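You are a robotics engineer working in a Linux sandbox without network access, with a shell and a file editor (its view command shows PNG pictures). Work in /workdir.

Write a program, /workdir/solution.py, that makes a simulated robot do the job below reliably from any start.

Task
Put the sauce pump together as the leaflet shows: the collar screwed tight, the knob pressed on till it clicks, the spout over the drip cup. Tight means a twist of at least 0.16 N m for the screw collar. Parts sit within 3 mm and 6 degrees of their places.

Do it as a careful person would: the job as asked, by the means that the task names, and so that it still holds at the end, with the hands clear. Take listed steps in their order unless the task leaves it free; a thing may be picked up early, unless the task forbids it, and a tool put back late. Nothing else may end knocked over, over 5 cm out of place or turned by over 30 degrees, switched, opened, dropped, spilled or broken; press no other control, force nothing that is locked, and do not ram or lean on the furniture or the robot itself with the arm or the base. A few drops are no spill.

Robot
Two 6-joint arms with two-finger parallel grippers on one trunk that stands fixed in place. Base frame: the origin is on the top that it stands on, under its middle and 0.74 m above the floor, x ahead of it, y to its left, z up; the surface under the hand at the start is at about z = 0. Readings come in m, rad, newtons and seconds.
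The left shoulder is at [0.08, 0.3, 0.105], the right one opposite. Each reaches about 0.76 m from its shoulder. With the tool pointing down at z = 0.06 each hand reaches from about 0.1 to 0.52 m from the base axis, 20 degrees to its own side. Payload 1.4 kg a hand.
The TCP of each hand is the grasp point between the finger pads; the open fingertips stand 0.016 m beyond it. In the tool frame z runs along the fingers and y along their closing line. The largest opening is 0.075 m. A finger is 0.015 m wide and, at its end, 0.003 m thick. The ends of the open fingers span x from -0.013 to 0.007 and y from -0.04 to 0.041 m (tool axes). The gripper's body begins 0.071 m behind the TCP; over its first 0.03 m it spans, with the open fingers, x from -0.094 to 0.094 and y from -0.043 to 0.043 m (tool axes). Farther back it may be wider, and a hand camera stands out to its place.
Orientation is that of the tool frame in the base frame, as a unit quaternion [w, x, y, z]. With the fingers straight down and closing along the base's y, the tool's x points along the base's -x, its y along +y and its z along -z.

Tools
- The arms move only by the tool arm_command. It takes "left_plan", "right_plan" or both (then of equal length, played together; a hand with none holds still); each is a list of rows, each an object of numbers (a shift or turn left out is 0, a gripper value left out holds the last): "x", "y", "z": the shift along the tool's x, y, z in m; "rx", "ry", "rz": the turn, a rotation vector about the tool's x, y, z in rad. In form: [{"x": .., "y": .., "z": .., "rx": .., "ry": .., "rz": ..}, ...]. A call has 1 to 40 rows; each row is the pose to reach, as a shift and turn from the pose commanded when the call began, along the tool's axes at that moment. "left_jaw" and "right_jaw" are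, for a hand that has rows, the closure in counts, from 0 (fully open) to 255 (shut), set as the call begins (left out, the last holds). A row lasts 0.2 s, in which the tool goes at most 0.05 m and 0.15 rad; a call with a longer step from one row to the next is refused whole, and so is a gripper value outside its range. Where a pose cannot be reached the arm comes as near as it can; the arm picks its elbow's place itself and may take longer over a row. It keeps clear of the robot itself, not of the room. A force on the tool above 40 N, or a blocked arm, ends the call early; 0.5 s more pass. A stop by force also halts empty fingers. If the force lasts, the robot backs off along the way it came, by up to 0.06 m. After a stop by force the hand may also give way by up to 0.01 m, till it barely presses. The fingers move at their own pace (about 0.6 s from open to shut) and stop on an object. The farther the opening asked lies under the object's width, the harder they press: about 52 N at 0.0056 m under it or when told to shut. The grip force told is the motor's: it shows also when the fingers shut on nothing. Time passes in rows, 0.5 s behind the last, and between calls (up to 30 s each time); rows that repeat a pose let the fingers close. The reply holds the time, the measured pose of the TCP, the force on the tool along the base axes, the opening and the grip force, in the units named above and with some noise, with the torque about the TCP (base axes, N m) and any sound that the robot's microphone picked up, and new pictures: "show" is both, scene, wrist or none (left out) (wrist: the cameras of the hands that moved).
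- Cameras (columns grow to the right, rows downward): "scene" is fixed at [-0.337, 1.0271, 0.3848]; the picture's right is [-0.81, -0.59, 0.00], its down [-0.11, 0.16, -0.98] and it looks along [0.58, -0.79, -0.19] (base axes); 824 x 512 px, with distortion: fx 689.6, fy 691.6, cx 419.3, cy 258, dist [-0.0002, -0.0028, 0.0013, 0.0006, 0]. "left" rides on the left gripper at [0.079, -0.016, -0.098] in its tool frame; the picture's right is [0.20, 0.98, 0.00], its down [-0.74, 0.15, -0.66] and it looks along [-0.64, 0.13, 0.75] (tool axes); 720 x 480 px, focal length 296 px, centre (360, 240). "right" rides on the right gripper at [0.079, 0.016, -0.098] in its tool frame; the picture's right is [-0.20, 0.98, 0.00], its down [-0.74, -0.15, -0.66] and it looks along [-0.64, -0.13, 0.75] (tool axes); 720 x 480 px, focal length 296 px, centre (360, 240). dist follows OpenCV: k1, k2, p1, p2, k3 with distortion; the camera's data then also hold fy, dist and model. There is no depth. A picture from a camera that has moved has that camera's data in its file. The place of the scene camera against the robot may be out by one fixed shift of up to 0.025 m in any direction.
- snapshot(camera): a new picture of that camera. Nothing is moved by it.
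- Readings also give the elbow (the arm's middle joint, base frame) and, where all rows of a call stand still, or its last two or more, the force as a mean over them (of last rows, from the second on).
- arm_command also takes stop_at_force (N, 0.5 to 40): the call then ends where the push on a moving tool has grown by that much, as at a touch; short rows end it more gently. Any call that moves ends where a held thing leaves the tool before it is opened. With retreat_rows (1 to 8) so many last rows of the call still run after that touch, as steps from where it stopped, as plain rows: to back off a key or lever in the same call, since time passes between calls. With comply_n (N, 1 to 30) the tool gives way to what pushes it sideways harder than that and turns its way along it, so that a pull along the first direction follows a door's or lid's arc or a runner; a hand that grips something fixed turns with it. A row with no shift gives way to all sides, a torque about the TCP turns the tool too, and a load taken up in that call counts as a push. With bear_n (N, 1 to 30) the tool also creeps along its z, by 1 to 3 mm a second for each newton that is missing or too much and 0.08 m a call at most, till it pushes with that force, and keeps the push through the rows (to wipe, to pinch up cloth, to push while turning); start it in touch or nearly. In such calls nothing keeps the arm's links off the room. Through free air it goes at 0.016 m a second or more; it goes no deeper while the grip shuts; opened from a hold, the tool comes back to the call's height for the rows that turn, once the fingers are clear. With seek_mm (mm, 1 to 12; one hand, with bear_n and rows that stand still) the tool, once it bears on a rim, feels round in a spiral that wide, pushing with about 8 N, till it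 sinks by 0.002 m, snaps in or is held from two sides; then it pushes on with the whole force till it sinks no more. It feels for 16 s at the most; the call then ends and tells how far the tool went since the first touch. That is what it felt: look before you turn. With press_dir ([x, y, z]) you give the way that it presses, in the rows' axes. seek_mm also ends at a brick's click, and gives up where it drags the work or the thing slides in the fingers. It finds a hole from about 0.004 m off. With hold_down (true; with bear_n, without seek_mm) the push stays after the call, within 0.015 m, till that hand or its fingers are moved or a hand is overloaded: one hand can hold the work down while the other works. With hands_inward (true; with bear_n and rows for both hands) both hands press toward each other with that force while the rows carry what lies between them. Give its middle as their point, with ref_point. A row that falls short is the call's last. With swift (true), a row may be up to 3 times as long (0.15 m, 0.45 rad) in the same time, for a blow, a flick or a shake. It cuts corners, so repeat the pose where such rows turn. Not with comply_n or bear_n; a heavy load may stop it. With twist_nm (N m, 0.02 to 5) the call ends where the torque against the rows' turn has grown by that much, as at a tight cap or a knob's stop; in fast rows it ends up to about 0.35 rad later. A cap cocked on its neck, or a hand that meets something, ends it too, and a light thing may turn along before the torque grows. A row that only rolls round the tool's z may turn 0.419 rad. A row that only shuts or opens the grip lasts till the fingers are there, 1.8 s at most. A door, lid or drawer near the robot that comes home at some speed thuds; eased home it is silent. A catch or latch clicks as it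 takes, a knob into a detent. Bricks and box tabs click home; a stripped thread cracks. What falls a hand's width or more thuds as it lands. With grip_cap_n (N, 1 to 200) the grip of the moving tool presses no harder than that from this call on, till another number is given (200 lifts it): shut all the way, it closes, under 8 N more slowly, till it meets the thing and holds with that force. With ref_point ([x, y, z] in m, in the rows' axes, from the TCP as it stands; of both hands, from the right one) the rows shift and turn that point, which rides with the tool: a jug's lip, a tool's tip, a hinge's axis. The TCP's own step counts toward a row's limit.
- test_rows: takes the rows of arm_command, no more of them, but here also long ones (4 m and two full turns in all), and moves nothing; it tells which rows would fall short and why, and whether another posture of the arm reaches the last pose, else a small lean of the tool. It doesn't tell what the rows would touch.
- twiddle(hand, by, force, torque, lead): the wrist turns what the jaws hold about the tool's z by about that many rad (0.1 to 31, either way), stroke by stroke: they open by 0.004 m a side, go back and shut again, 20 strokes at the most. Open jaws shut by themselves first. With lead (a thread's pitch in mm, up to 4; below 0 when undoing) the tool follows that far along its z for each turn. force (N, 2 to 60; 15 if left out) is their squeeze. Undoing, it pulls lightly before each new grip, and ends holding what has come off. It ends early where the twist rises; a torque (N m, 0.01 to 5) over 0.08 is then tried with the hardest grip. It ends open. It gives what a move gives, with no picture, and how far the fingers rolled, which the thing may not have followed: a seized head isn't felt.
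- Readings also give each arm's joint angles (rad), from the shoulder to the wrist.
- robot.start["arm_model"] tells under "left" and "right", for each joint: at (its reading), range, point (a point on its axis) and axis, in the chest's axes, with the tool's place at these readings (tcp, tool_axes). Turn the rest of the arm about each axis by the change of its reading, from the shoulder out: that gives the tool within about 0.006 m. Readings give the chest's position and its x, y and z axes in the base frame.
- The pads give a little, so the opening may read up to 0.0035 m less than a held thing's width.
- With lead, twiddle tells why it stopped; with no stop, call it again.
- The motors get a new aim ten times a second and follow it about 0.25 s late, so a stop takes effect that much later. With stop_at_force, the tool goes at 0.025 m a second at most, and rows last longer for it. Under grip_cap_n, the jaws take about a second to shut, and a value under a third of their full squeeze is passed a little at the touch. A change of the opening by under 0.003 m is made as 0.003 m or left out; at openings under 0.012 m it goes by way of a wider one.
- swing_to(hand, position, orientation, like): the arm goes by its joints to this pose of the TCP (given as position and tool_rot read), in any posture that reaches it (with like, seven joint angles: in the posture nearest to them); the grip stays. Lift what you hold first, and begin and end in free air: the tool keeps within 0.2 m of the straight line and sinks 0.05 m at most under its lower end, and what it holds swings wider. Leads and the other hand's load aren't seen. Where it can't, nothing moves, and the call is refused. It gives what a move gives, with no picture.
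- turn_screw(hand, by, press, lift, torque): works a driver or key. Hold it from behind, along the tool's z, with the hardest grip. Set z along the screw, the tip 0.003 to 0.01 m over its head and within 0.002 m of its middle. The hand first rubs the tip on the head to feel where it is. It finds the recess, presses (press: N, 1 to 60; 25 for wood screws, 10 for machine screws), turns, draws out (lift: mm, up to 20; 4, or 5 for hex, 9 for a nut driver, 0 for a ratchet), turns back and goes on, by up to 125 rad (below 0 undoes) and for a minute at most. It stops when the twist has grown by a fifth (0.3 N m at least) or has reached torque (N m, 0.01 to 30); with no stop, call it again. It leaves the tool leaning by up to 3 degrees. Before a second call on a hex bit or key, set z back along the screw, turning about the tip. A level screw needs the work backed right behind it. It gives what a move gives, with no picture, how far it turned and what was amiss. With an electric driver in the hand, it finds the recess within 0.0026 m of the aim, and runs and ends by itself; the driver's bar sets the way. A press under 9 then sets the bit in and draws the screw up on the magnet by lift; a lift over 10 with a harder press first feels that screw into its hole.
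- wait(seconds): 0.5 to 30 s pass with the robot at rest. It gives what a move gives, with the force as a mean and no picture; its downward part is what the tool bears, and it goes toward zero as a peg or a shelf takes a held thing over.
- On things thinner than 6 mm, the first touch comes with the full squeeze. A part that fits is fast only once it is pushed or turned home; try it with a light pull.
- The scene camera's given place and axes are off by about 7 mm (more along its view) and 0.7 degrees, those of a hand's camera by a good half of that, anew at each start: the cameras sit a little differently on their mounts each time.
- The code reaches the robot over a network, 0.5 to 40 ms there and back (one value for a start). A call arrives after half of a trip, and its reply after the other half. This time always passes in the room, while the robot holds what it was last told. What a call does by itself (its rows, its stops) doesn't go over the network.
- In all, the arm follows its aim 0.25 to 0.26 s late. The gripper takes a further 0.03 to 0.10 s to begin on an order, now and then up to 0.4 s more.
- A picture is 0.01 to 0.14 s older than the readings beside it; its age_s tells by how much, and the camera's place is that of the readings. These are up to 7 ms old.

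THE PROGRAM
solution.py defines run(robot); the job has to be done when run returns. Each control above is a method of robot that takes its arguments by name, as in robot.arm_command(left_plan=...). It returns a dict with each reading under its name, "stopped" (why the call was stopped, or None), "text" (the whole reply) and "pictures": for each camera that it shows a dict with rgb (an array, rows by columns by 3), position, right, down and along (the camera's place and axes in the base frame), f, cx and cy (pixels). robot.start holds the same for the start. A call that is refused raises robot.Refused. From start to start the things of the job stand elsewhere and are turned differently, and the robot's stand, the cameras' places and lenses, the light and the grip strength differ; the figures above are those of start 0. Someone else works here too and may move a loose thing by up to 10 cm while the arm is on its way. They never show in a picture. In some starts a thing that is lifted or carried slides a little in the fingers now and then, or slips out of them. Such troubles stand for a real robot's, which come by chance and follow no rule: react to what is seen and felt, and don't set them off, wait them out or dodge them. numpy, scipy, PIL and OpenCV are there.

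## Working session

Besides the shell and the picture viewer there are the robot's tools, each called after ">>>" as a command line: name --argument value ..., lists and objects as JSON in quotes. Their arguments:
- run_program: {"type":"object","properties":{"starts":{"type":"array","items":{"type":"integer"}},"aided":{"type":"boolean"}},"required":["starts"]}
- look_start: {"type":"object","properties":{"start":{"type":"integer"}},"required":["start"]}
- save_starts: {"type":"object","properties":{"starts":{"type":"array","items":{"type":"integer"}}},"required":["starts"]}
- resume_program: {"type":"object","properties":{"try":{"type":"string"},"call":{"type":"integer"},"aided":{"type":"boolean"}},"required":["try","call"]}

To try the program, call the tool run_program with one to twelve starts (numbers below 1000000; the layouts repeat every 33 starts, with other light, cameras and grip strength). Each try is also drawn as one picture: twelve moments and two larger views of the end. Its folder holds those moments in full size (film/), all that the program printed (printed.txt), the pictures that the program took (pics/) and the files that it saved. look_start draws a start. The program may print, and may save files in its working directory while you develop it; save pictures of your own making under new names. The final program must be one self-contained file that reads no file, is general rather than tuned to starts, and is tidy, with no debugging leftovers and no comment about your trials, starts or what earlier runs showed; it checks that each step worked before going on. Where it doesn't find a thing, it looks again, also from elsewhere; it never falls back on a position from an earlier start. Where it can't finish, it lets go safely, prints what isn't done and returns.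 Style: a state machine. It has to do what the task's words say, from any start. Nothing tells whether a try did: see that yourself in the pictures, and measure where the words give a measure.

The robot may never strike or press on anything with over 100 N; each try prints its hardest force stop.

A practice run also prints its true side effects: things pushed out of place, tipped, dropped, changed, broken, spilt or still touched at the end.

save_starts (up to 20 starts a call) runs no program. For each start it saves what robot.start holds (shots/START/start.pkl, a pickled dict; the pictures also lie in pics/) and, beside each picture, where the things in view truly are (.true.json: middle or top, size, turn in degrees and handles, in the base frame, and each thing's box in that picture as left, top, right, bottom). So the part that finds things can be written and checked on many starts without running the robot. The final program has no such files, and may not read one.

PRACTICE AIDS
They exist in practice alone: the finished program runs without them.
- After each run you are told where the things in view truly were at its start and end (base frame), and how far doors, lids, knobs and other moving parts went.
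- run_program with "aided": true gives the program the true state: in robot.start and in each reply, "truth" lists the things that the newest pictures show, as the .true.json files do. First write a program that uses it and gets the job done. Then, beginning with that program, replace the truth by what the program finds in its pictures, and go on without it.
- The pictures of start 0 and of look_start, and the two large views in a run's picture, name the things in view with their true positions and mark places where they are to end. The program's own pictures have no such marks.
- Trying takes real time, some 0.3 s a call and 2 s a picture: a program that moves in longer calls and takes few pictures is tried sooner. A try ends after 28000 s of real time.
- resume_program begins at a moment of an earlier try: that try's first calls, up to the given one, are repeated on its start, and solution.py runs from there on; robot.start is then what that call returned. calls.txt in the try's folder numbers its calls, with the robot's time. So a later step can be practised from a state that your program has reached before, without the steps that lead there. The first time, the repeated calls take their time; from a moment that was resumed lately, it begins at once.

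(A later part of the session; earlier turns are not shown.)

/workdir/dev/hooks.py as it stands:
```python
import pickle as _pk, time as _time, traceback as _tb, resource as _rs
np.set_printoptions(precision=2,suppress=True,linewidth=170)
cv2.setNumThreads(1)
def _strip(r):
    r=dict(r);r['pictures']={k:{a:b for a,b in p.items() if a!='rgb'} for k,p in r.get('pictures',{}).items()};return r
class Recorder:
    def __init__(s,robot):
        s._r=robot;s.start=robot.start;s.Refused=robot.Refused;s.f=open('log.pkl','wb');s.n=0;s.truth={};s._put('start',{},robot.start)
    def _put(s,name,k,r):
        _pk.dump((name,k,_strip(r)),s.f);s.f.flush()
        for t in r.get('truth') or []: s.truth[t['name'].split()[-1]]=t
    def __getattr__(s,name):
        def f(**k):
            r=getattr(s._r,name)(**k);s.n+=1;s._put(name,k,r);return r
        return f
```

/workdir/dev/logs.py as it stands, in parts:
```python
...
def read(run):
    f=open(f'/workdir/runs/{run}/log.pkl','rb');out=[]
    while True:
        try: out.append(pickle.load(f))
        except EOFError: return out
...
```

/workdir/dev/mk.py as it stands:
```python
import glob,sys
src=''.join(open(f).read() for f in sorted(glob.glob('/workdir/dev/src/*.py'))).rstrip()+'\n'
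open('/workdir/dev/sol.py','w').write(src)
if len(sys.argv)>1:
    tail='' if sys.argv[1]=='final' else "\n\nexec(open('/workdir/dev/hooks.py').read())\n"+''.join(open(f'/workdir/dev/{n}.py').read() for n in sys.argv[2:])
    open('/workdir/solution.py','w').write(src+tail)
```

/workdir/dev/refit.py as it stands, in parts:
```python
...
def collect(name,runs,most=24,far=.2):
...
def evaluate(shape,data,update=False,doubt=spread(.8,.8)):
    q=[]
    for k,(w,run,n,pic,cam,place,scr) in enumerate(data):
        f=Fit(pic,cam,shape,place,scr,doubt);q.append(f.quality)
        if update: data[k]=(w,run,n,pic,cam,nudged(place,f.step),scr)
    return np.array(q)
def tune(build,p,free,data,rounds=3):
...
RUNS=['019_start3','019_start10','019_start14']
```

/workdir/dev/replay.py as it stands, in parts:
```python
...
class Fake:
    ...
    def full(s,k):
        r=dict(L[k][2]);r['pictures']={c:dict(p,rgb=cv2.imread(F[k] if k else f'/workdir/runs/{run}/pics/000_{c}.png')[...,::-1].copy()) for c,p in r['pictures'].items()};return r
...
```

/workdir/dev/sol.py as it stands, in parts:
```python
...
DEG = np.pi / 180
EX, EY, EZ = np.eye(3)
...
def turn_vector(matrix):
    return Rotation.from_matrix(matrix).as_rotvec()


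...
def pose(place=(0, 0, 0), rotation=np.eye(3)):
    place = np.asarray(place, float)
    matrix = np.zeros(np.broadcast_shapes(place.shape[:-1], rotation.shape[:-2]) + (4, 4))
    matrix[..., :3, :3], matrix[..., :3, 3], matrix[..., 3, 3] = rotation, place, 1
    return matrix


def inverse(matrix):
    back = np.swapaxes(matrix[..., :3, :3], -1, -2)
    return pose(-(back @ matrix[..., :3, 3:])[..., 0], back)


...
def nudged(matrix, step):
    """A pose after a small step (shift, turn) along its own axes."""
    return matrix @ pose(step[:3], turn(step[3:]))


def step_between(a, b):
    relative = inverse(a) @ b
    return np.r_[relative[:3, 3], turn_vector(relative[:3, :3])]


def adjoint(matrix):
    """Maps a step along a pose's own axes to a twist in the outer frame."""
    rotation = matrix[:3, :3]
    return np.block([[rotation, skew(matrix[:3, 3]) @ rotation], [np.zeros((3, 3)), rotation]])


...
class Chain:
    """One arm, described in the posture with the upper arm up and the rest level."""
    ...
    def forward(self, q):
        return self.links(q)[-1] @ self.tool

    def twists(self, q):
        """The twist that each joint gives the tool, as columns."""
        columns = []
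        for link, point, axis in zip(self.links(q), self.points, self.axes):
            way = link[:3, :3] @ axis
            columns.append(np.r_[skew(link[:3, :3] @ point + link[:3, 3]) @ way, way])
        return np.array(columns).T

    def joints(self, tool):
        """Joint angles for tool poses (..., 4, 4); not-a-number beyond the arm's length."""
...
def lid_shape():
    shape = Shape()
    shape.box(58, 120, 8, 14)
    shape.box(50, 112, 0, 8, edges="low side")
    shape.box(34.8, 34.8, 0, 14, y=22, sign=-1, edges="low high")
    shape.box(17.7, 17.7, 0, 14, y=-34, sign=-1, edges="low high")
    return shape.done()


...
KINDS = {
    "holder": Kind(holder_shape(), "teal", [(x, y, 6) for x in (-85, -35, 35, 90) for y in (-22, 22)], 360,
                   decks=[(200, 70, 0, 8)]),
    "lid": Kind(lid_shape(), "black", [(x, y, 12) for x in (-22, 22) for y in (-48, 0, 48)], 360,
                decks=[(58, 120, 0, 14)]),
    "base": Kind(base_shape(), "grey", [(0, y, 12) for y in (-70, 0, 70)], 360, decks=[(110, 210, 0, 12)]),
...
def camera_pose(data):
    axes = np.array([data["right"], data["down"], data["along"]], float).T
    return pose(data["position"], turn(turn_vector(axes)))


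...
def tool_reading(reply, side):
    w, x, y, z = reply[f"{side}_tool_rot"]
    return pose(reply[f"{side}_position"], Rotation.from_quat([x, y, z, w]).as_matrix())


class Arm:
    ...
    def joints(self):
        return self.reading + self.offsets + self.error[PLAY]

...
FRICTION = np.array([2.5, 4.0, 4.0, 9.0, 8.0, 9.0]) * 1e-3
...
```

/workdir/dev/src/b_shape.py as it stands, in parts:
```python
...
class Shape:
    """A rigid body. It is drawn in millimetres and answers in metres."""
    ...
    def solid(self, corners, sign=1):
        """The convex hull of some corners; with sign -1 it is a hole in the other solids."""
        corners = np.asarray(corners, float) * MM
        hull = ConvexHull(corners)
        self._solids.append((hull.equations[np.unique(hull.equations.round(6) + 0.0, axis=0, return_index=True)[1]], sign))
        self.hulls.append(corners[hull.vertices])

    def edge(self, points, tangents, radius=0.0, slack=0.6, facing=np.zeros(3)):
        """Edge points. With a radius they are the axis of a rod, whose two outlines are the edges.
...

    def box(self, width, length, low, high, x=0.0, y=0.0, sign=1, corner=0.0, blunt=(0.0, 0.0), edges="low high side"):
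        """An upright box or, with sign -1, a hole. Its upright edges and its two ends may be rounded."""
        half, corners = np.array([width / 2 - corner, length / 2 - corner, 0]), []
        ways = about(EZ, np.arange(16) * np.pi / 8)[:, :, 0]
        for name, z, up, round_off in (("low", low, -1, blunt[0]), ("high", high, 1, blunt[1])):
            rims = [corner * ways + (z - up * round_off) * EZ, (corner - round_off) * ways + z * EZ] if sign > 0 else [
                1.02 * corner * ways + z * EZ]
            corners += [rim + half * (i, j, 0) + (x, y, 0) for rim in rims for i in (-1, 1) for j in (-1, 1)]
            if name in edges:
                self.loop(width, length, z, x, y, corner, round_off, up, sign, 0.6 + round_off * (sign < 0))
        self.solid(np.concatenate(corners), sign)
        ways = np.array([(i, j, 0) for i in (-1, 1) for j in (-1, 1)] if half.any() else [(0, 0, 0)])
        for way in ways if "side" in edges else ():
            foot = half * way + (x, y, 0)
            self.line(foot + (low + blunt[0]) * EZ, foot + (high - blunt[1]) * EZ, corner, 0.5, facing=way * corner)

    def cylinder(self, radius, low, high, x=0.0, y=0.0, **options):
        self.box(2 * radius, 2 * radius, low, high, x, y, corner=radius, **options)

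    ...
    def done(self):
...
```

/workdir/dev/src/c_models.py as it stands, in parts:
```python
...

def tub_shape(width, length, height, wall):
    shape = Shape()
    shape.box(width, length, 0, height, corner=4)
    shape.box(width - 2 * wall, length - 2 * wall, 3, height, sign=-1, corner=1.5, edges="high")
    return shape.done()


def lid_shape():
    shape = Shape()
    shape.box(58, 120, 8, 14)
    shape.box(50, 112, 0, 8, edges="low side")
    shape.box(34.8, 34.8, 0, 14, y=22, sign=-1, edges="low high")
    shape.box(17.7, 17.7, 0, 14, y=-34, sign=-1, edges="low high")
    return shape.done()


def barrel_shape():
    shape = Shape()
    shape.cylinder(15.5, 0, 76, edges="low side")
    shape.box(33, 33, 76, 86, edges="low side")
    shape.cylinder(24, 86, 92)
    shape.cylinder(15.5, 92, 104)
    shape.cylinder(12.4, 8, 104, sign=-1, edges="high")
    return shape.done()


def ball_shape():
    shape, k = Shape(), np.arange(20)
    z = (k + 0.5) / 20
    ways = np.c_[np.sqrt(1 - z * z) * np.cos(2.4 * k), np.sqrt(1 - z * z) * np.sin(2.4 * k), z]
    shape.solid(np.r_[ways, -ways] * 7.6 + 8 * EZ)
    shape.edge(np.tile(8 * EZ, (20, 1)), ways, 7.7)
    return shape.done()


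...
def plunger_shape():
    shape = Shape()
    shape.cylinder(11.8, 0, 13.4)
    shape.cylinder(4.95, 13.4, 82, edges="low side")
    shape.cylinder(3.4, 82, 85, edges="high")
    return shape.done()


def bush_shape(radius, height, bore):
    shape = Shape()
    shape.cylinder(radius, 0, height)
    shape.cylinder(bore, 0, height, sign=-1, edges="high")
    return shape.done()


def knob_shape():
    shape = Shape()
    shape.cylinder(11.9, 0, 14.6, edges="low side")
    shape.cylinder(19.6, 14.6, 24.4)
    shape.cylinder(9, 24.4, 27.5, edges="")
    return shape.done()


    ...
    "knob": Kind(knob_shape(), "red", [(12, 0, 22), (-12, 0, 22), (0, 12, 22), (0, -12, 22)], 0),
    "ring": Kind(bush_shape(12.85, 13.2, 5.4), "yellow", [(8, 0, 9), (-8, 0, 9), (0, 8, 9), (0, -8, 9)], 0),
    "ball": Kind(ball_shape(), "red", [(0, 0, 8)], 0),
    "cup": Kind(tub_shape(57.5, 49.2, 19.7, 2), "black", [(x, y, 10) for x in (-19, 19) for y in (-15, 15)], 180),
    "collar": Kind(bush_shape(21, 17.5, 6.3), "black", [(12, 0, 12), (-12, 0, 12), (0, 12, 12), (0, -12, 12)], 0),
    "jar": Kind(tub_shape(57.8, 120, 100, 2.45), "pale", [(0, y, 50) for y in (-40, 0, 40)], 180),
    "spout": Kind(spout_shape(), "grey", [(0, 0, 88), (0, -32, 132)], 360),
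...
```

View /tmp/v/a.jpg

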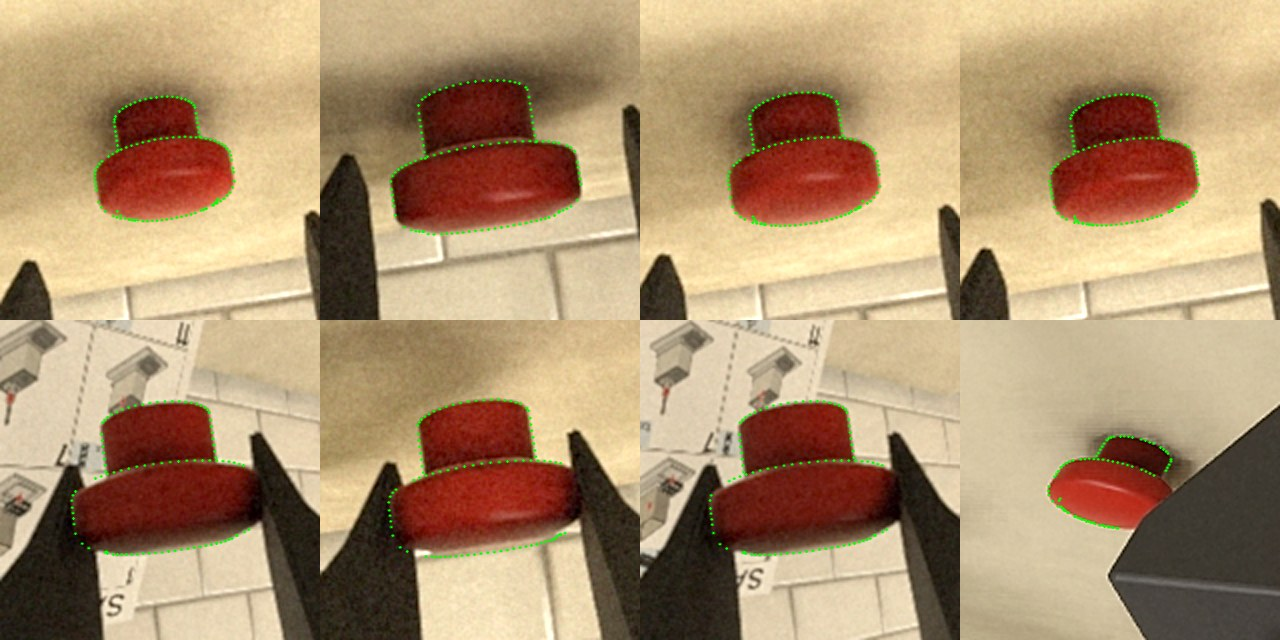

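```bash
cd /workdir/dev; cat > x.py <<'E'
from refit import *
def knob(r,neck,a,b,low,high):
    s=Shape();s.cylinder(neck,0,a,edges="low side");s.cylinder(r,a,b,blunt=(low,high));return s.done()
def bush(r,h,bore,low,high):
    s=Shape();s.cylinder(r,0,h,blunt=(low,high));s.cylinder(bore,0,h,sign=-1,edges="high");return s.done()
def barrel(r,key,k0,fr,f0,f1,neck,top,bore,low):
    s=Shape();s.cylinder(r,0,k0,blunt=(low,0),edges="low side");s.box(key,key,k0,f0,edges="low side");s.cylinder(fr,f0,f1);s.cylinder(neck,f1,top);s.cylinder(bore,8,top,sign=-1,edges="high");return s.done()
def plunger(r,h,rod,sh,tip,top,low):
    s=Shape();s.cylinder(r,0,h,blunt=(low,0));s.cylinder(rod,h,sh,edges="low side");s.cylinder(tip,sh,top,edges="high");return s.done()
def lid(w,l,z0,z1,pw,pl,big,small,y1,y2):
    s=Shape();s.box(w,l,z0,z1);s.box(pw,pl,0,z0,edges="low side");s.box(big,big,0,z1,y=y1,sign=-1,edges="low high");s.box(small,small,0,z1,y=-y2,sign=-1,edges="low high");return s.done()
def ball(r):
    shape, k = Shape(), np.arange(30);z = (k + 0.5) / 30
    ways = np.c_[np.sqrt(1 - z * z) * np.cos(2.4 * k), np.sqrt(1 - z * z) * np.sin(2.4 * k), z]
    shape.solid(np.r_[ways, -ways] * 7.6 + 8 * EZ);shape.edge(np.tile(8 * EZ, (30, 1)), ways, r);return shape.done()
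def go(name,f,p,free,most=18,far=.22,rounds=2):
    print(name);data=collect(name,RUNS,most,far);tune(f,p,free,data,rounds);print('old',evaluate(KINDS[name].shape,data).mean(),len(data))
if sys.argv[1]=='a':
    go('knob',knob,dict(r=19.8,neck=11.9,a=14,b=27.4,low=2.2,high=5.5),dict(a=.3,b=.4,low=.5,high=.6),far=.3,rounds=3)
    go('ring',bush,dict(r=12.9,h=13.6,bore=5.6,low=.5,high=0),dict(h=.3,bore=.25,low=.2))
    go('collar',bush,dict(r=21,h=17.8,bore=6.3,low=0,high=0),dict(h=.3,bore=.25))
    go('plunger',plunger,dict(r=11.8,h=13.6,rod=4.95,sh=82,tip=3.4,top=85,low=.5),dict(r=.15,h=.3,rod=.1,sh=.6,tip=.3,low=.2))
else:
    go('barrel',barrel,dict(r=15.5,key=33,k0=76,fr=24,f0=86,f1=92,neck=15.5,top=104,bore=12.4,low=.5),dict(r=.2,key=.4,k0=.7,f0=.3,neck=.2,top=.3,bore=.2,low=.2),24)
    go('lid',lid,dict(w=58,l=120,z0=8,z1=14,pw=50,pl=112,big=34.8,small=17.7,y1=22,y2=34),dict(l=.3,z0=.3,pw=.4,pl=.4,big=.3,small=.3,y1=.2,y2=.2))
E
export OMP_NUM_THREADS=1; python x.py a > /tmp/a.txt 2>&1 & python x.py b; wait; cat /tmp/a.txt
```

```text
barrel
start 0.3898947050942437
0 {'r': 15.63, 'key': 33.8, 'k0': 75.4, 'fr': 24, 'f0': 85.4, 'f1': 92, 'neck': 15.47, 'top': 103.77, 'bore': 12.0, 'low': 0.9} 0.406
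1 {'r': 15.79, 'key': 33.68, 'k0': 75.23, 'fr': 24, 'f0': 85.04, 'f1': 92, 'neck': 15.42, 'top': 103.83, 'bore': 11.76, 'low': 1.14} 0.429
old 0.38169654342146675 24
lid
start 0.5897502682654449
0 {'w': 58, 'l': 119.76, 'z0': 7.97, 'z1': 14, 'pw': 49.9, 'pl': 111.2, 'big': 34.74, 'small': 17.73, 'y1': 22.13, 'y2': 33.98} 0.593
1 {'w': 58, 'l': 119.86, 'z0': 7.9, 'z1': 14, 'pw': 49.42, 'pl': 111.11, 'big': 34.78, 'small': 17.75, 'y1': 22.15, 'y2': 34.01} 0.594
old 0.5895102932093013 18
knob
start 0.5011159233443645
0 {'r': 19.8, 'neck': 11.9, 'a': 14.02, 'b': 26.74, 'low': 2.19, 'high': 6.7} 0.521
1 {'r': 19.8, 'neck': 11.9, 'a': 13.96, 'b': 26.96, 'low': 2.23, 'high': 6.44} 0.534
2 {'r': 19.8, 'neck': 11.9, 'a': 13.92, 'b': 26.83, 'low': 2.33, 'high': 6.2} 0.53
old 0.37723724018098354 8
ring
start 0.4207791716910043
0 {'r': 12.9, 'h': 13.45, 'bore': 6.1, 'low': 0.33, 'high': 0} 0.454
1 {'r': 12.9, 'h': 13.45, 'bore': 6.26, 'low': 0.09, 'high': 0} 0.455
old 0.40741099982418666 16
collar
start 0.43850270431180677
0 {'r': 21, 'h': 17.32, 'bore': 6.14, 'low': 0, 'high': 0} 0.445
1 {'r': 21, 'h': 17.04, 'bore': 6.1, 'low': 0, 'high': 0} 0.448
old 0.4378386862226249 18
plunger
start 0.4237903770028472
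0 {'r': 11.82, 'h': 13.0, 'rod': 4.98, 'sh': 82.2, 'tip': 3.44, 'top': 85, 'low': 0.9} 0.432
1 {'r': 11.88, 'h': 12.64, 'rod': 4.98, 'sh': 82.92, 'tip': 3.45, 'top': 85, 'low': 1.14} 0.442
old 0.42617200801843313 18
```

```bash
cd /workdir/dev; python - <<'E'
s=open('src/c_models.py').read()
a=s.index("def tub_shape");b=s.index("def lid_shape")
s=s[:a]+'''def cup_shape():
    shape = Shape()
    shape.box(58, 49.6, 0, 19.6, corner=5.5, blunt=(2.7, 0.8))
    shape.box(54.2, 45.8, 3, 19.6, sign=-1, corner=3.2, blunt=(0, 0.8), edges="high")
    return shape.done()


def jar_shape():
    shape = Shape()
    shape.box(58, 119.8, 0, 100, corner=4.2, blunt=(1, 0.8))
    shape.box(53, 114.8, 3, 100, sign=-1, corner=2.6, edges="high")
    return shape.done()


'''+s[b:]
s=s.replace("tub_shape(57.5, 49.2, 19.7, 2)","cup_shape()").replace("tub_shape(57.8, 120, 100, 2.45)","jar_shape()")
s=s.replace('''    shape.cylinder(11.9, 0, 14.6, edges="low side")
    shape.cylinder(19.6, 14.6, 24.4)
    shape.cylinder(9, 24.4, 27.5, edges="")
''','''    shape.cylinder(11.9, 0, 14, edges="low side")
    shape.cylinder(19.8, 14, 27, blunt=(2.3, 6.3))
''')
s=s.replace("bush_shape(12.85, 13.2, 5.4)","bush_shape(12.9, 13.5, 6.2)").replace("bush_shape(21, 17.5, 6.3)","bush_shape(21, 17.4, 6.2)")
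s=s.replace('''    shape.cylinder(11.8, 0, 13.4)
    shape.cylinder(4.95, 13.4, 82, edges="low side")
    shape.cylinder(3.4, 82, 85, edges="high")
''','''    shape.cylinder(11.85, 0, 13.2, blunt=(1, 0))
    shape.cylinder(5, 13.2, 82.7, edges="low side")
    shape.cylinder(3.45, 82.7, 85, edges="high")
''')
s=s.replace('shape.cylinder(15.5, 0, 76, edges="low side")','shape.cylinder(15.6, 0, 76, blunt=(1, 0), edges="low side")').replace("shape.cylinder(12.4, 8, 104,","shape.cylinder(12.3, 3, 104,")
s=s.replace("shape.box(50, 112, 0, 8,","shape.box(49.7, 111.5, 0, 8,")
s=s.replace('''    shape, k = Shape(), np.arange(20)
    z = (k + 0.5) / 20''','''    shape, k = Shape(), np.arange(30)
    z = (k + 0.5) / 30''').replace("(20, 1)), ways, 7.7","(30, 1)), ways, 7.75")
open('src/c_models.py','w').write(s)
E
python mk.py; cat > lag4.py <<'E'
from logs import *
def trace(run,side='left'):
    """aims (per row) and final readings of every arm_command"""
    L=read(run);ch=Chain(side);aim=ch.joints(tool_reading(L[0][2],side));out=[];rd=aim
    for n,(name,k,r) in enumerate(L):
        if name=='swing_to' and k['hand']==side:
            w,x,y,z=k['orientation'];aim=ch.joints(pose(k['position'],Rotation.from_quat([x,y,z,w]).as_matrix()));rd=ch.joints(tool_reading(r,side))
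        if name=='arm_command' and side+'_plan' in k:
            T=ch.forward(aim);aims=np.array([ch.joints(nudged(T,np.array([row.get(c,0) for c in ('x','y','z','rx','ry','rz')]))) for row in k[side+'_plan']])
            q=ch.joints(tool_reading(r,side));out.append((n,np.r_[aim[None],aims],rd,q,r));aim=aims[-1];rd=q
            if r['stopped']: aim=q
    return out
if __name__=='__main__':
    np.set_printoptions(precision=1)
    for n,aims,q0,q1,r in trace(sys.argv[1]):
        if int(sys.argv[2])<=n<=int(sys.argv[3]): print(n,len(aims)-1,'daim',(aims[-1]-aims[0])*1e3,'dq',(q1-q0)*1e3,'lag',(aims[-1]-q1)*1e3,r.get('left_mean force'))
E
python lag4.py 019_start14 183 240
```

```text
183 9 daim [-10.7 122.5  28.2 -88.    1.9  -5.6] dq [ -12.3  117.6   38.7 -100.6    0.3   -7.8] lag [ -0.1  -1.7  -4.  -18.8   8.    9.1] [2.69, -0.24, 0.19]
185 8 daim [  1.1  17.  -23.   26.2   1.4   1.2] dq [ -1.9  20.  -26.1  26.8  -1.2   1.2] lag [  2.9  -4.7  -0.9 -19.4  10.5   9.1] [2.96, -0.54, 0.02]
187 8 daim [ 3.6  1.1 -0.9  3.9  2.7 -0.7] dq [ 5.7  6.4 -8.7  9.2  3.4 -0.8] lag [  0.7  -9.9   6.9 -24.7   9.9   9.2] [3.06, -0.21, 0.19]
189 9 daim [  0.2  -7.2  28.4 -21.3   0.1   0.2] dq [  0.6 -11.8  35.  -23.2   0.2   0.6] lag [  0.3  -5.3   0.3 -22.8   9.7   8.7] [3.11, -0.39, -0.57]
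190 11 daim [  0.6  -9.4  26.3 -16.9   0.2   0.5] dq [  1.2 -14.7  24.7 -18.    2.3   0.4] lag [ -0.4  -0.    1.9 -21.7   7.6   8.9] [1.42, -0.31, 5.34]
192 6 daim [  0.7  12.4 -59.8  57.4   2.1  -0.1] dq [ -2.7  14.9 -56.3  44.    0.8  -0.6] lag [ 3.1 -2.5 -1.6 -8.3  8.9  9.4] [-1.11, 1.26, -4.5]
193 8 daim [ -4.5   1.3  11.4 -25.   -3.6  -1.3] dq [-1.1  5.9  1.4 -3.5 -0.6  3.1] lag [ -0.2  -7.1   8.3 -29.8   5.9   4.9] [2.97, -0.56, 0.14]
195 8 daim [-1.   3.   1.4 -4.1 -3.9 -4.5] dq [ -5.3  -5.6  17.1 -18.2 -12.  -11.5] lag [  4.1   1.5  -7.4 -15.7  14.   12. ] [2.75, -0.8, -0.12]
197 8 daim [  0.1  -4.4  17.7 -13.3   0.    0.1] dq [ 0.2 -0.7 11.7 -8.2  1.9  2.2] lag [  4.   -2.1  -1.4 -20.8  12.2  10. ] [2.48, -0.84, -0.37]
198 11 daim [  0.2  -2.2  18.4 -13.5   1.9   2.2] dq [  2.4  -2.1  15.4 -18.9   4.1   1.3] lag [  1.8  -2.3   1.7 -15.3   9.9  10.9] [-0.17, 0.14, -3.19]
200 28 daim [   7.7  -47.8  327.9 -277.5    7.8    7.9] dq [   9.7  -45.9  330.6 -274.    11.9   12. ] lag [ -0.2  -4.2  -1.  -18.8   5.9   6.8] [0.3, 0.34, -2.6]
202 8 daim [ -4.1 -10.9  11.5  -9.8 -14.2 -17. ] dq [ -3.9 -12.5  10.2  -8.3  -0.2  -0.4] lag [ -0.3  -2.6   0.3 -20.3  -8.1  -9.9] [2.34, -1.7, -0.96]
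203 7 daim [-0.5  3.5  6.4 -8.8  6.2  4. ] dq [-0.6  0.3  4.1 -8.7 -1.5 -2.4] lag [ -0.2   0.7   2.6 -20.4  -0.4  -3.5] [0.49, -0.56, -1.35]
204 11 daim [ -0.5   0.   16.8 -21.1  -1.5  -2.3] dq [ -1.5   2.7  13.  -11.9  -1.1   0.9] lag [  0.8  -2.    6.3 -29.6  -0.8  -6.7] [-0.82, -0.29, -0.07]
206 6 daim [-0.6 -7.   7.1 -0.3 -2.8 -0.1] dq [ 2.5 -2.5 10.3 -7.7  0.2 -1.6] lag [ -2.3  -6.5   3.2 -22.2  -3.7  -5.1] [2.51, -1.0, -1.06]
207 5 daim [ 0.2 -0.   3.2 -3.1 -0.   0.1] dq [-0.1  0.3  0.9 -1.2 -0.  -0.1] lag [ -2.   -6.9   5.4 -24.1  -3.7  -4.9] [2.37, -0.75, -0.98]
209 5 daim [  1.1   8.4 -12.8   8.5   1.7  -1.1] dq [-0.2  0.3 -0.3 -0.   0.3  1.8] lag [ -0.7   1.2  -7.1 -15.6  -2.3  -7.8] [0.87, -0.79, -2.46]
210 3 daim [ 0. -0. -0.  0.  0.  0.] dq [ 1.   1.1 -6.9 -3.1 -1.9 -1.1] lag [ -1.7   0.1  -0.2 -12.5  -0.3  -6.6] [-0.66, 0.13, -1.64]
211 9 daim [  10.4  -46.3 -136.4  183.9    0.1   22.9] dq [   8.1  -42.  -137.4  168.3   -0.3    7.6] lag [ 0.6 -4.2  0.8  3.1  0.   8.7] [0.91, 0.43, -0.98]
214 15 daim [ 477.4  601.2 -256.9 -203.8   -5.9  -26. ] dq [ 474.2  588.4 -251.2 -196.3  -14.8  -31.2] lag [ 3.8  8.6 -4.9 -4.4  9.  13.8] [0.11, 0.74, 1.36]
216 8 daim [ 4.3  1.2 -5.3 13.  -4.4  0.3] dq [ 4.3  3.9 -5.8 12.6 -4.7  3.1] lag [ 3.9  5.8 -4.4 -4.   9.2 11. ] [-0.64, 1.21, 0.65]
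218 9 daim [  -0.3   75.2   53.1 -131.     0.6  -21.7] dq [   3.5   74.7   50.7 -129.8    4.8   -1.7] lag [ 0.1  6.3 -2.  -5.3  5.  -9. ] [-1.07, 1.13, 0.93]
220 3 daim [ 0. -0.  0.  0.  0.  0.] dq [-1.5  4.9 -2.7  1.7  6.7 -1.6] lag [ 1.6  1.4  0.7 -6.9 -1.7 -7.4] [-0.52, 0.63, 0.97]
221 7 daim [ -2.1 -19.2 -58.2  83.2   6.6  -2.1] dq [  0.1 -10.  -59.   72.3   2.3  -2.7] lag [-0.6 -7.8  1.5  3.9  2.5 -6.8] [-0.69, 0.95, -1.67]
224 15 daim [-491.4 -483.1  111.7  356.5   -4.6   31.6] dq [-494.9 -486.2  108.2  366.9   -9.8   13.4] lag [ 2.9 -4.8  4.9 -6.4  7.7 11.4] [3.18, -0.3, 1.49]
226 8 daim [  3.5  -3.5  62.3 -50.9   9.7   6.3] dq [  4.5  -3.1  61.3 -43.9   8.4   8. ] lag [  1.9  -5.3   5.9 -13.4   9.1   9.8] [2.27, -0.44, 1.01]
228 8 daim [-1.1 -1.   1.5 -6.7  3.8  2.5] dq [-2.3 -1.7  4.9 -7.1  0.4 -2.5] lag [  3.2  -4.6   2.6 -13.   12.5  14.7] [1.75, -0.26, 0.46]
230 8 daim [ 1.1  0.7 -3.4  0.4  1.9  1.8] dq [ 3.9 -2.  -3.7 -3.3  6.   9. ] lag [ 0.3 -1.9  2.9 -9.3  8.4  7.5] [2.81, -0.37, 1.36]
232 8 daim [-2.6  2.5  0.6  3.2 -2.3 -3.3] dq [-3.   7.2 -1.7  6.5 -1.7 -2.5] lag [  0.7  -6.6   5.3 -12.6   7.7   6.7] [3.37, -0.68, 1.75]
234 8 daim [  0.1  -1.8  16.5 -14.7   0.    0.1] dq [  1.9  -8.8  24.4 -22.8   4.3   1.2] lag [-1.   0.4 -2.7 -4.5  3.5  5.6] [3.17, -1.17, 2.01]
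235 9 daim [  1.8  -8.2  19.7 -18.6   4.3   1.2] dq [  3.1  -6.5  15.8 -15.2   2.    0.4] lag [-2.2 -1.3  1.2 -7.9  5.8  6.3] [3.33, -0.3, 1.43]
237 15 daim [ -6.7  10.1 -13.8  23.7 -22.  -21.6] dq [ -7.8   5.3 -12.   11.5  -6.7  -2.6] lag [ -1.1   3.5  -0.5   4.2  -9.5 -12.6] [-2.7, 0.88, -2.24]
238 7 daim [ 5.   0.1  7.9  0.   0.1 -0.1] dq [ 6.5  0.8  5.5  2.2  0.6 -1.4] lag [ -2.6   2.8   1.9   2.1 -10.  -11.2] [0.78, -0.24, 1.32]
240 5 daim [ 3.4 -1.4  3.3  3.4  1.7 -0.1] dq [ 0.4 -1.6  7.5 -2.1 -1.1 -1.4] lag [ 0.3  3.  -2.2  7.5 -7.2 -9.9] [1.42, -0.53, 0.92]
```

```bash
cd /workdir/dev; cat > x.py <<'E'
from lag4 import *
np.set_printoptions(precision=1)
L=read('019_start14');ch=Chain('left');mount=inverse(tool_reading(L[0][2],'left'))@camera_pose(L[0][2]['pictures']['left'])
D=[]
for n,(name,k,r) in enumerate(L):
    if name=='snapshot' and k['camera']=='left' and L[n-1][0]=='arm_command':
        a=ch.joints(camera_pose(r['pictures']['left'])@inverse(mount));b=ch.joints(tool_reading(L[n-1][2],'left'));c=np.array(L[n-1][2]['left_joint angles'])
        D.append(np.r_[a-b,c-b]*1e3)
        if 183<=n<=200: print(n,(a-b)*1e3,(c-b)*1e3,step_between(ch.forward(a),ch.forward(b))*1e3,r['pictures']['left']['position'],r['pictures']['left']['along'])
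print(np.std(D,0),np.mean(D,0))
print(L[185][2]['text']);print(L[186][2].keys())
E
python x.py
```

```text
Traceback (most recent call last):
  File "/workdir/dev/x.py", line 8, in <module>
    D.append(np.r_[a-b,c-b]*1e3)
                       ~^~
ValueError: operands could not be broadcast together with shapes (7,) (6,) 
```

```bash
cd /workdir/dev; sed -i "s/c=np.array(L\[n-1\]\[2\]\['left_joint angles'\])/c=np.array(L[n-1][2]['left_joint angles'])[[0,1,3,4,5,6]]/" x.py; python x.py
```

```text
184 [-0.2  1.1 -2.9  1.3  1.2  0.4] [-0.5 -0.1  0.3  0.3 -0.6  0.9] [ 0.4 -0.2  0.3  1.2  0.7  0.6] [0.2 0.2 0.3] [ 0.9 -0.1 -0.5]
186 [-1.7  1.5 -3.2  0.8 -0.5 -1.8] [-0.5 -0.1  0.4 -0.5 -0.4 -0.3] [ 0.6 -0.4  0.2 -0.   0.8 -0.2] [0.2 0.2 0.3] [ 0.9 -0.1 -0.5]
188 [-0.4  1.5 -2.7  0.6  1.7 -0.8] [ 0.7  0.5  0.  -0.7  1.2  0.5] [ 0.5 -0.4  0.1  1.7  0.8 -0.4] [0.2 0.2 0.3] [ 0.9 -0.1 -0.5]
191 [-0.9  0.6 -1.5  0.8  0.2 -0.2] [-1.1  0.  -0.7 -0.5 -1.3 -0.4] [ 0.2 -0.3  0.2  0.5  0.1  0.7] [0.2 0.2 0.3] [ 0.9 -0.1 -0.5]
194 [-0.2  0.9 -2.1 -0.2 -0.6 -1.6] [-0.3 -0.7  2.1 -2.  -1.5 -2. ] [ 0.6  0.   0.2 -0.8  1.4 -1.4] [0.2 0.2 0.3] [ 0.9 -0.1 -0.5]
196 [ 0.2  2.3 -3.9  2.1  1.8  1.1] [ 0.   1.9 -1.   2.2  1.5  1.6] [ 0.5 -0.2  0.2  1.7 -0.3  0.9] [0.2 0.2 0.3] [ 0.9 -0.1 -0.5]
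199 [-0.7  0.9 -1.4  0.6  0.7 -0.9] [ 0.5 -0.3  1.8 -0.6 -0.6 -0.9] [ 0.2 -0.4  0.   1.   0.  -0.2] [0.2 0.2 0.3] [ 0.9 -0.1 -0.5]
[1.2 1.4 2.  1.4 1.2 1.3 1.  1.1 1.3 1.2 1.1 1. ] [-0.2  0.6 -1.7  1.1  0.5 -0.3  0.   0.1  0.2 -0.2 -0.1  0.2]
clock: 248.1
left_position: [0.3439, 0.1911, 0.2225]
left_tool_rot: [0.181, 0.119, 0.976, -0.027]
left_wrist_force: [3.4, -0.4, 0.2]
left_mean force: [2.96, -0.54, 0.02]
left_ft_torque: [0.03, 0.05, -0.07]
left_opening: 0.0462
left_grasp_force: 46.8
left_joint angles: [0.368, 0.017, 0.0, 1.414, 1.344, 1.606, 0.119]
left_elbow: [0.083, 0.291, 0.369]
right_position: [0.2767, -0.2877, 0.2264]
right_tool_rot: [0.141, 0.352, 0.923, 0.064]
right_wrist_force: [0.2, -0.8, -0.6]
right_mean force: [0.01, 0.23, -0.15]
right_ft_torque: [0.02, -0.02, 0.0]
right_opening: 0.0751
right_grasp_force: 0.1
right_joint angles: [-0.103, -0.278, 0.0, 1.656, 1.459, 1.52, 0.632]
right_elbow: [0.0081, -0.295, 0.3589]
left joints allow a turn about the tool's z of: [2.269, -1.92]
chest position: [-0.0001, -0.0001, 0.1051]
chest axes: [[1.0, 0.0, 0.0], [0.0, 1.0, 0.0], [0.0, 0.0, 1.0]]
dict_keys(['stopped', 'text', 'taken', 'truth', 'pictures'])
```

```bash
cd /workdir/dev; cat > x.py <<'E'
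from lag4 import *
np.set_printoptions(precision=6)
L=read('019_start14')
for n in (86,87,89,91,167,168,171): 
    if L[n][0]=='snapshot': p=L[n][2]['pictures']['left'];print(n,p['position'],p['along'],p['right'],p.get('age_s'))
R=np.array([[*r['right_position'],*r['right_tool_rot']] for _,_,r in L[120:300] if 'right_position' in r]);print(R.std(0))
np.set_printoptions(precision=1)
J=np.array([Chain('right').joints(tool_reading(r,'right')) for _,_,r in L[120:300] if 'right_position' in r]);print(J.std(0)*1e3)
J=np.array([r['right_joint angles'] for _,_,r in L[120:300] if 'right_position' in r]);print(J.std(0)*1e3)
for run in ('019_start14','019_start3','019_start10'):
    T=[t for t in trace(run) if 84<t[0]<325]
    F=[[] for j in range(6)];E=[[] for j in range(6)]
    for a,b in zip(T,T[1:]):
        if np.abs(b[3]-b[2]).max()>.15 or abs(a[4]['left_opening']-b[4]['left_opening'])>.002: continue
        la,lb=a[1][-1]-a[3],b[1][-1]-b[3]
        def side(t,j):
            d=np.diff(t[1][:,j]);k=np.flatnonzero(np.abs(d)>3e-4)
            return np.sign(d[k[-1]]) if len(k) and abs(t[3][j]-t[2][j])>4e-3 and np.sign(d[k[-1]])==np.sign(t[3][j]-t[2][j]) else 0
        for j in range(6):
            sa,sb=side(a,j),side(b,j)
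            if sa*sb<0: F[j].append((lb[j]-la[j])*sb/2*1e3)
            if sa*sb>0: E[j].append((lb[j]-la[j])*1e3)
    print(run,[ (round(np.median(f),1),len(f)) if f else None for f in F],[round(np.std(e),1) for e in E])
E
python x.py
```

```text
87 [0.1303 0.2632 0.1658] [ 0.2305  0.6069 -0.7606] [-0.9198  0.391   0.0333] 0.039
89 [0.1282 0.2626 0.1194] [ 0.2339  0.6117 -0.7558] [-0.9191  0.3925  0.0332] 0.044
91 [0.1291 0.2638 0.1231] [ 0.2247  0.6097 -0.7601] [-0.9224  0.3847  0.0359] 0.02
168 [0.2316 0.1704 0.2667] [ 0.7126  0.1599 -0.6831] [-0.2227  0.9749 -0.004 ] 0.028
171 [0.1866 0.3443 0.199 ] [-0.004   0.8876 -0.4607] [-0.9979 -0.033  -0.0549] 0.048
[0.000356 0.000183 0.000154 0.000879 0.000432 0.000488 0.000631]
[0.8 0.9 0.9 1.9 0.9 1.3]
[0.  0.  0.  0.  1.4 1.  1.4]
019_start14 [(np.float64(-0.1), 2), (np.float64(0.6), 2), (np.float64(1.1), 4), None, None, None] [np.float64(0.7), np.float64(2.9), np.float64(3.1), np.float64(3.7), np.float64(0.8), np.float64(1.0)]
019_start3 [(np.float64(0.1), 1), (np.float64(1.2), 4), (np.float64(-0.6), 1), None, (np.float64(5.3), 2), (np.float64(5.5), 1)] [np.float64(1.7), np.float64(3.8), np.float64(6.2), np.float64(3.9), np.float64(2.0), np.float64(0.0)]
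019_start10 [(np.float64(1.0), 3), (np.float64(1.1), 5), (np.float64(1.9), 4), None, None, None] [np.float64(6.3), np.float64(1.6), np.float64(5.0), np.float64(3.8), np.float64(nan), np.float64(0.0)]
numpy/_core/_methods.py:222: RuntimeWarning: Degrees of freedom <= 0 for slice
  ret = _var(a, axis=axis, dtype=dtype, out=out, ddof=ddof,
numpy/_core/_methods.py:180: RuntimeWarning: invalid value encountered in divide
  arrmean = um.true_divide(arrmean, div, out=arrmean,
numpy/_core/_methods.py:214: RuntimeWarning: invalid value encountered in scalar divide
  ret = ret.dtype.type(ret / rcount)
```

```bash
cd /workdir/dev; cat > x.py <<'E'
from lag4 import *
from scipy.optimize import minimize
ch=Chain('left')
def resid(T,f,over=0):
    q=T[0][1][0].copy();M=[]
    for n,aims,q0,q1,r in T:
        for a in aims[1:]: q=np.clip(q,a-f,a+f)
        M.append(q1-q)
    return np.array(M)
for run in ('019_start14','019_start3','019_start10','016_start10'):
    T=[t for t in trace(run) if 84<t[0]<300]
    ok=np.array([np.abs(b[3]-b[2]).max()<.15 and abs(a[4]['left_opening']-b[4]['left_opening'])<.002 and max(abs(x[4]['left_wrist_force'][2]) for x in (a,b))<5.5 for a,b in zip(T,T[1:])])
    Js=np.array([adjoint(pose(-ch.forward(t[3])[:3,3]))@ch.twists(t[3]) for t in T[1:]])
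    def errs(f):
        D=np.diff(resid(T,f),axis=0);return (Js@D[...,None])[ok,:,0]*1e3,D[ok]*1e3
    best=np.zeros(6)
    for j in range(6):
        fs=np.arange(0,14,.5)*1e-3;c=[np.sqrt(np.mean(np.minimum(errs(np.full(6,f))[1][:,j]**2,64))) for f in fs];best[j]=fs[np.argmin(c)]
    print(run,ok.sum(),'best',best*1e3,'joint rms',errs(best)[1].std(0),'tcp rms',errs(best)[0].std(0),'with mine',errs(FRICTION)[0].std(0))
E
python x.py
```

```text
019_start14 72 best [ 1.   2.   2.5  9.5  8.  12.5] joint rms [2.67 3.51 5.3  5.38 3.12 3.33] tcp rms [0.67 0.61 0.77 2.69 4.28 2.74] with mine [0.8  0.72 0.97 3.19 4.57 3.15]
019_start3 69 best [0.5 4.5 1.  9.  6.5 8. ] joint rms [2.08 3.6  5.51 5.34 3.2  2.53] tcp rms [0.78 0.59 0.83 3.23 4.19 2.63] with mine [0.94 0.63 0.84 3.32 4.44 2.78]
019_start10 55 best [0.5 2.5 1.  9.  9.  8.5] joint rms [3.12 3.2  4.8  5.32 3.69 3.74] tcp rms [0.96 0.86 0.73 3.19 4.46 2.78] with mine [1.19 0.94 1.11 3.67 5.55 2.71]
016_start10 18 best [ 0.   3.   2.5  6.5 13.  10. ] joint rms [2.91 2.71 4.88 3.9  3.51 3.76] tcp rms [0.42 0.47 0.74 2.85 2.72 2.71] with mine [0.4  0.49 0.97 2.95 2.51 2.64]
```

```bash
cd /workdir/dev; cat > x.py <<'E'
from lag4 import *
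for run in ('019_start14','019_start3','019_start10'):
  L=read(run)
  for side in ('left','right'):
    ch=Chain(side);J=lambda r:np.array(r[side+'_joint angles'])[[0,1,3,4,5,6]]
    M=[inverse(ch.forward(J(L[n-1][2])))@camera_pose(r['pictures'][side]) for n,(name,k,r) in enumerate(L) if name=='snapshot' and k['camera']==side and L[n-1][0]=='arm_command']
    M2=[inverse(tool_reading(L[n-1][2],side))@camera_pose(r['pictures'][side]) for n,(name,k,r) in enumerate(L) if name=='snapshot' and k['camera']==side and L[n-1][0]=='arm_command']
    m0=inverse(ch.forward(J(L[0][2])))@camera_pose(L[0][2]['pictures'][side])
    S=np.array([step_between(m0,m) for m in M])*1e3;S2=np.array([step_between(m0,m) for m in M2])*1e3
    print(run,side,S.mean(0),S.std(0),S2.std(0),m0[:3,3]*1e3,turn_vector(m0[:3,:3])/DEG)
  D=np.array([step_between(Chain('left').forward(np.array(r['left_joint angles'])[[0,1,3,4,5,6]]),tool_reading(r,'left')) for _,_,r in L if 'left_position' in r])*1e3;print(D.mean(0),D.std(0))
E
python x.py
```

```text
019_start14 left [ 0.23  0.19 -0.01  0.9   1.08 -0.09] [0.31 0.34 0.33 1.09 0.86 0.97] [0.3  0.32 0.28 0.94 0.88 0.8 ] [ 78.59 -16.88 -98.03] [-34.31 -28.09  74.74]
019_start14 right [-0.04 -0.49 -0.28 -0.95  1.55  0.08] [0.4  0.22 0.2  1.06 1.09 0.7 ] [0.4  0.25 0.17 1.15 1.   0.87] [ 77.84  16.24 -98.11] [-29.39 -36.33  96.86]
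[-0.   -0.   -0.05 -0.06 -0.05  0.02] [0.24 0.22 0.24 1.08 1.16 1.05]
019_start3 left [-0.34  0.09 -0.45  0.78 -0.29 -0.7 ] [0.27 0.26 0.3  0.95 0.8  0.78] [0.25 0.21 0.23 0.87 0.89 0.71] [ 78.44 -15.59 -97.86] [-34.39 -27.95  74.71]
019_start3 right [-0.19  0.25  0.33 -1.41 -0.24  1.2 ] [0.2  0.2  0.19 0.71 0.75 0.69] [0.3  0.23 0.16 0.74 0.81 0.86] [ 79.09  16.59 -98.25] [-29.4  -36.15  96.77]
[-0.02  0.   -0.04 -0.05 -0.04 -0.04] [0.27 0.25 0.26 1.13 1.17 1.07]
019_start10 left [-0.25  0.2   0.12 -1.01 -0.44 -0.22] [0.29 0.29 0.3  0.82 0.88 0.86] [0.29 0.28 0.28 0.92 0.91 0.82] [ 78.89 -15.68 -98.24] [-34.29 -27.84  74.69]
019_start10 right [-0.23  0.41  0.29 -0.86 -0.65  1.64] [0.4  0.17 0.23 0.66 1.11 1.16] [0.46 0.25 0.24 1.11 0.84 0.95] [ 79.3   16.6  -98.17] [-29.43 -36.14  96.73]
[-0.   -0.   -0.01  0.03 -0.04  0.12] [0.26 0.25 0.23 0.94 1.05 1.11]
```

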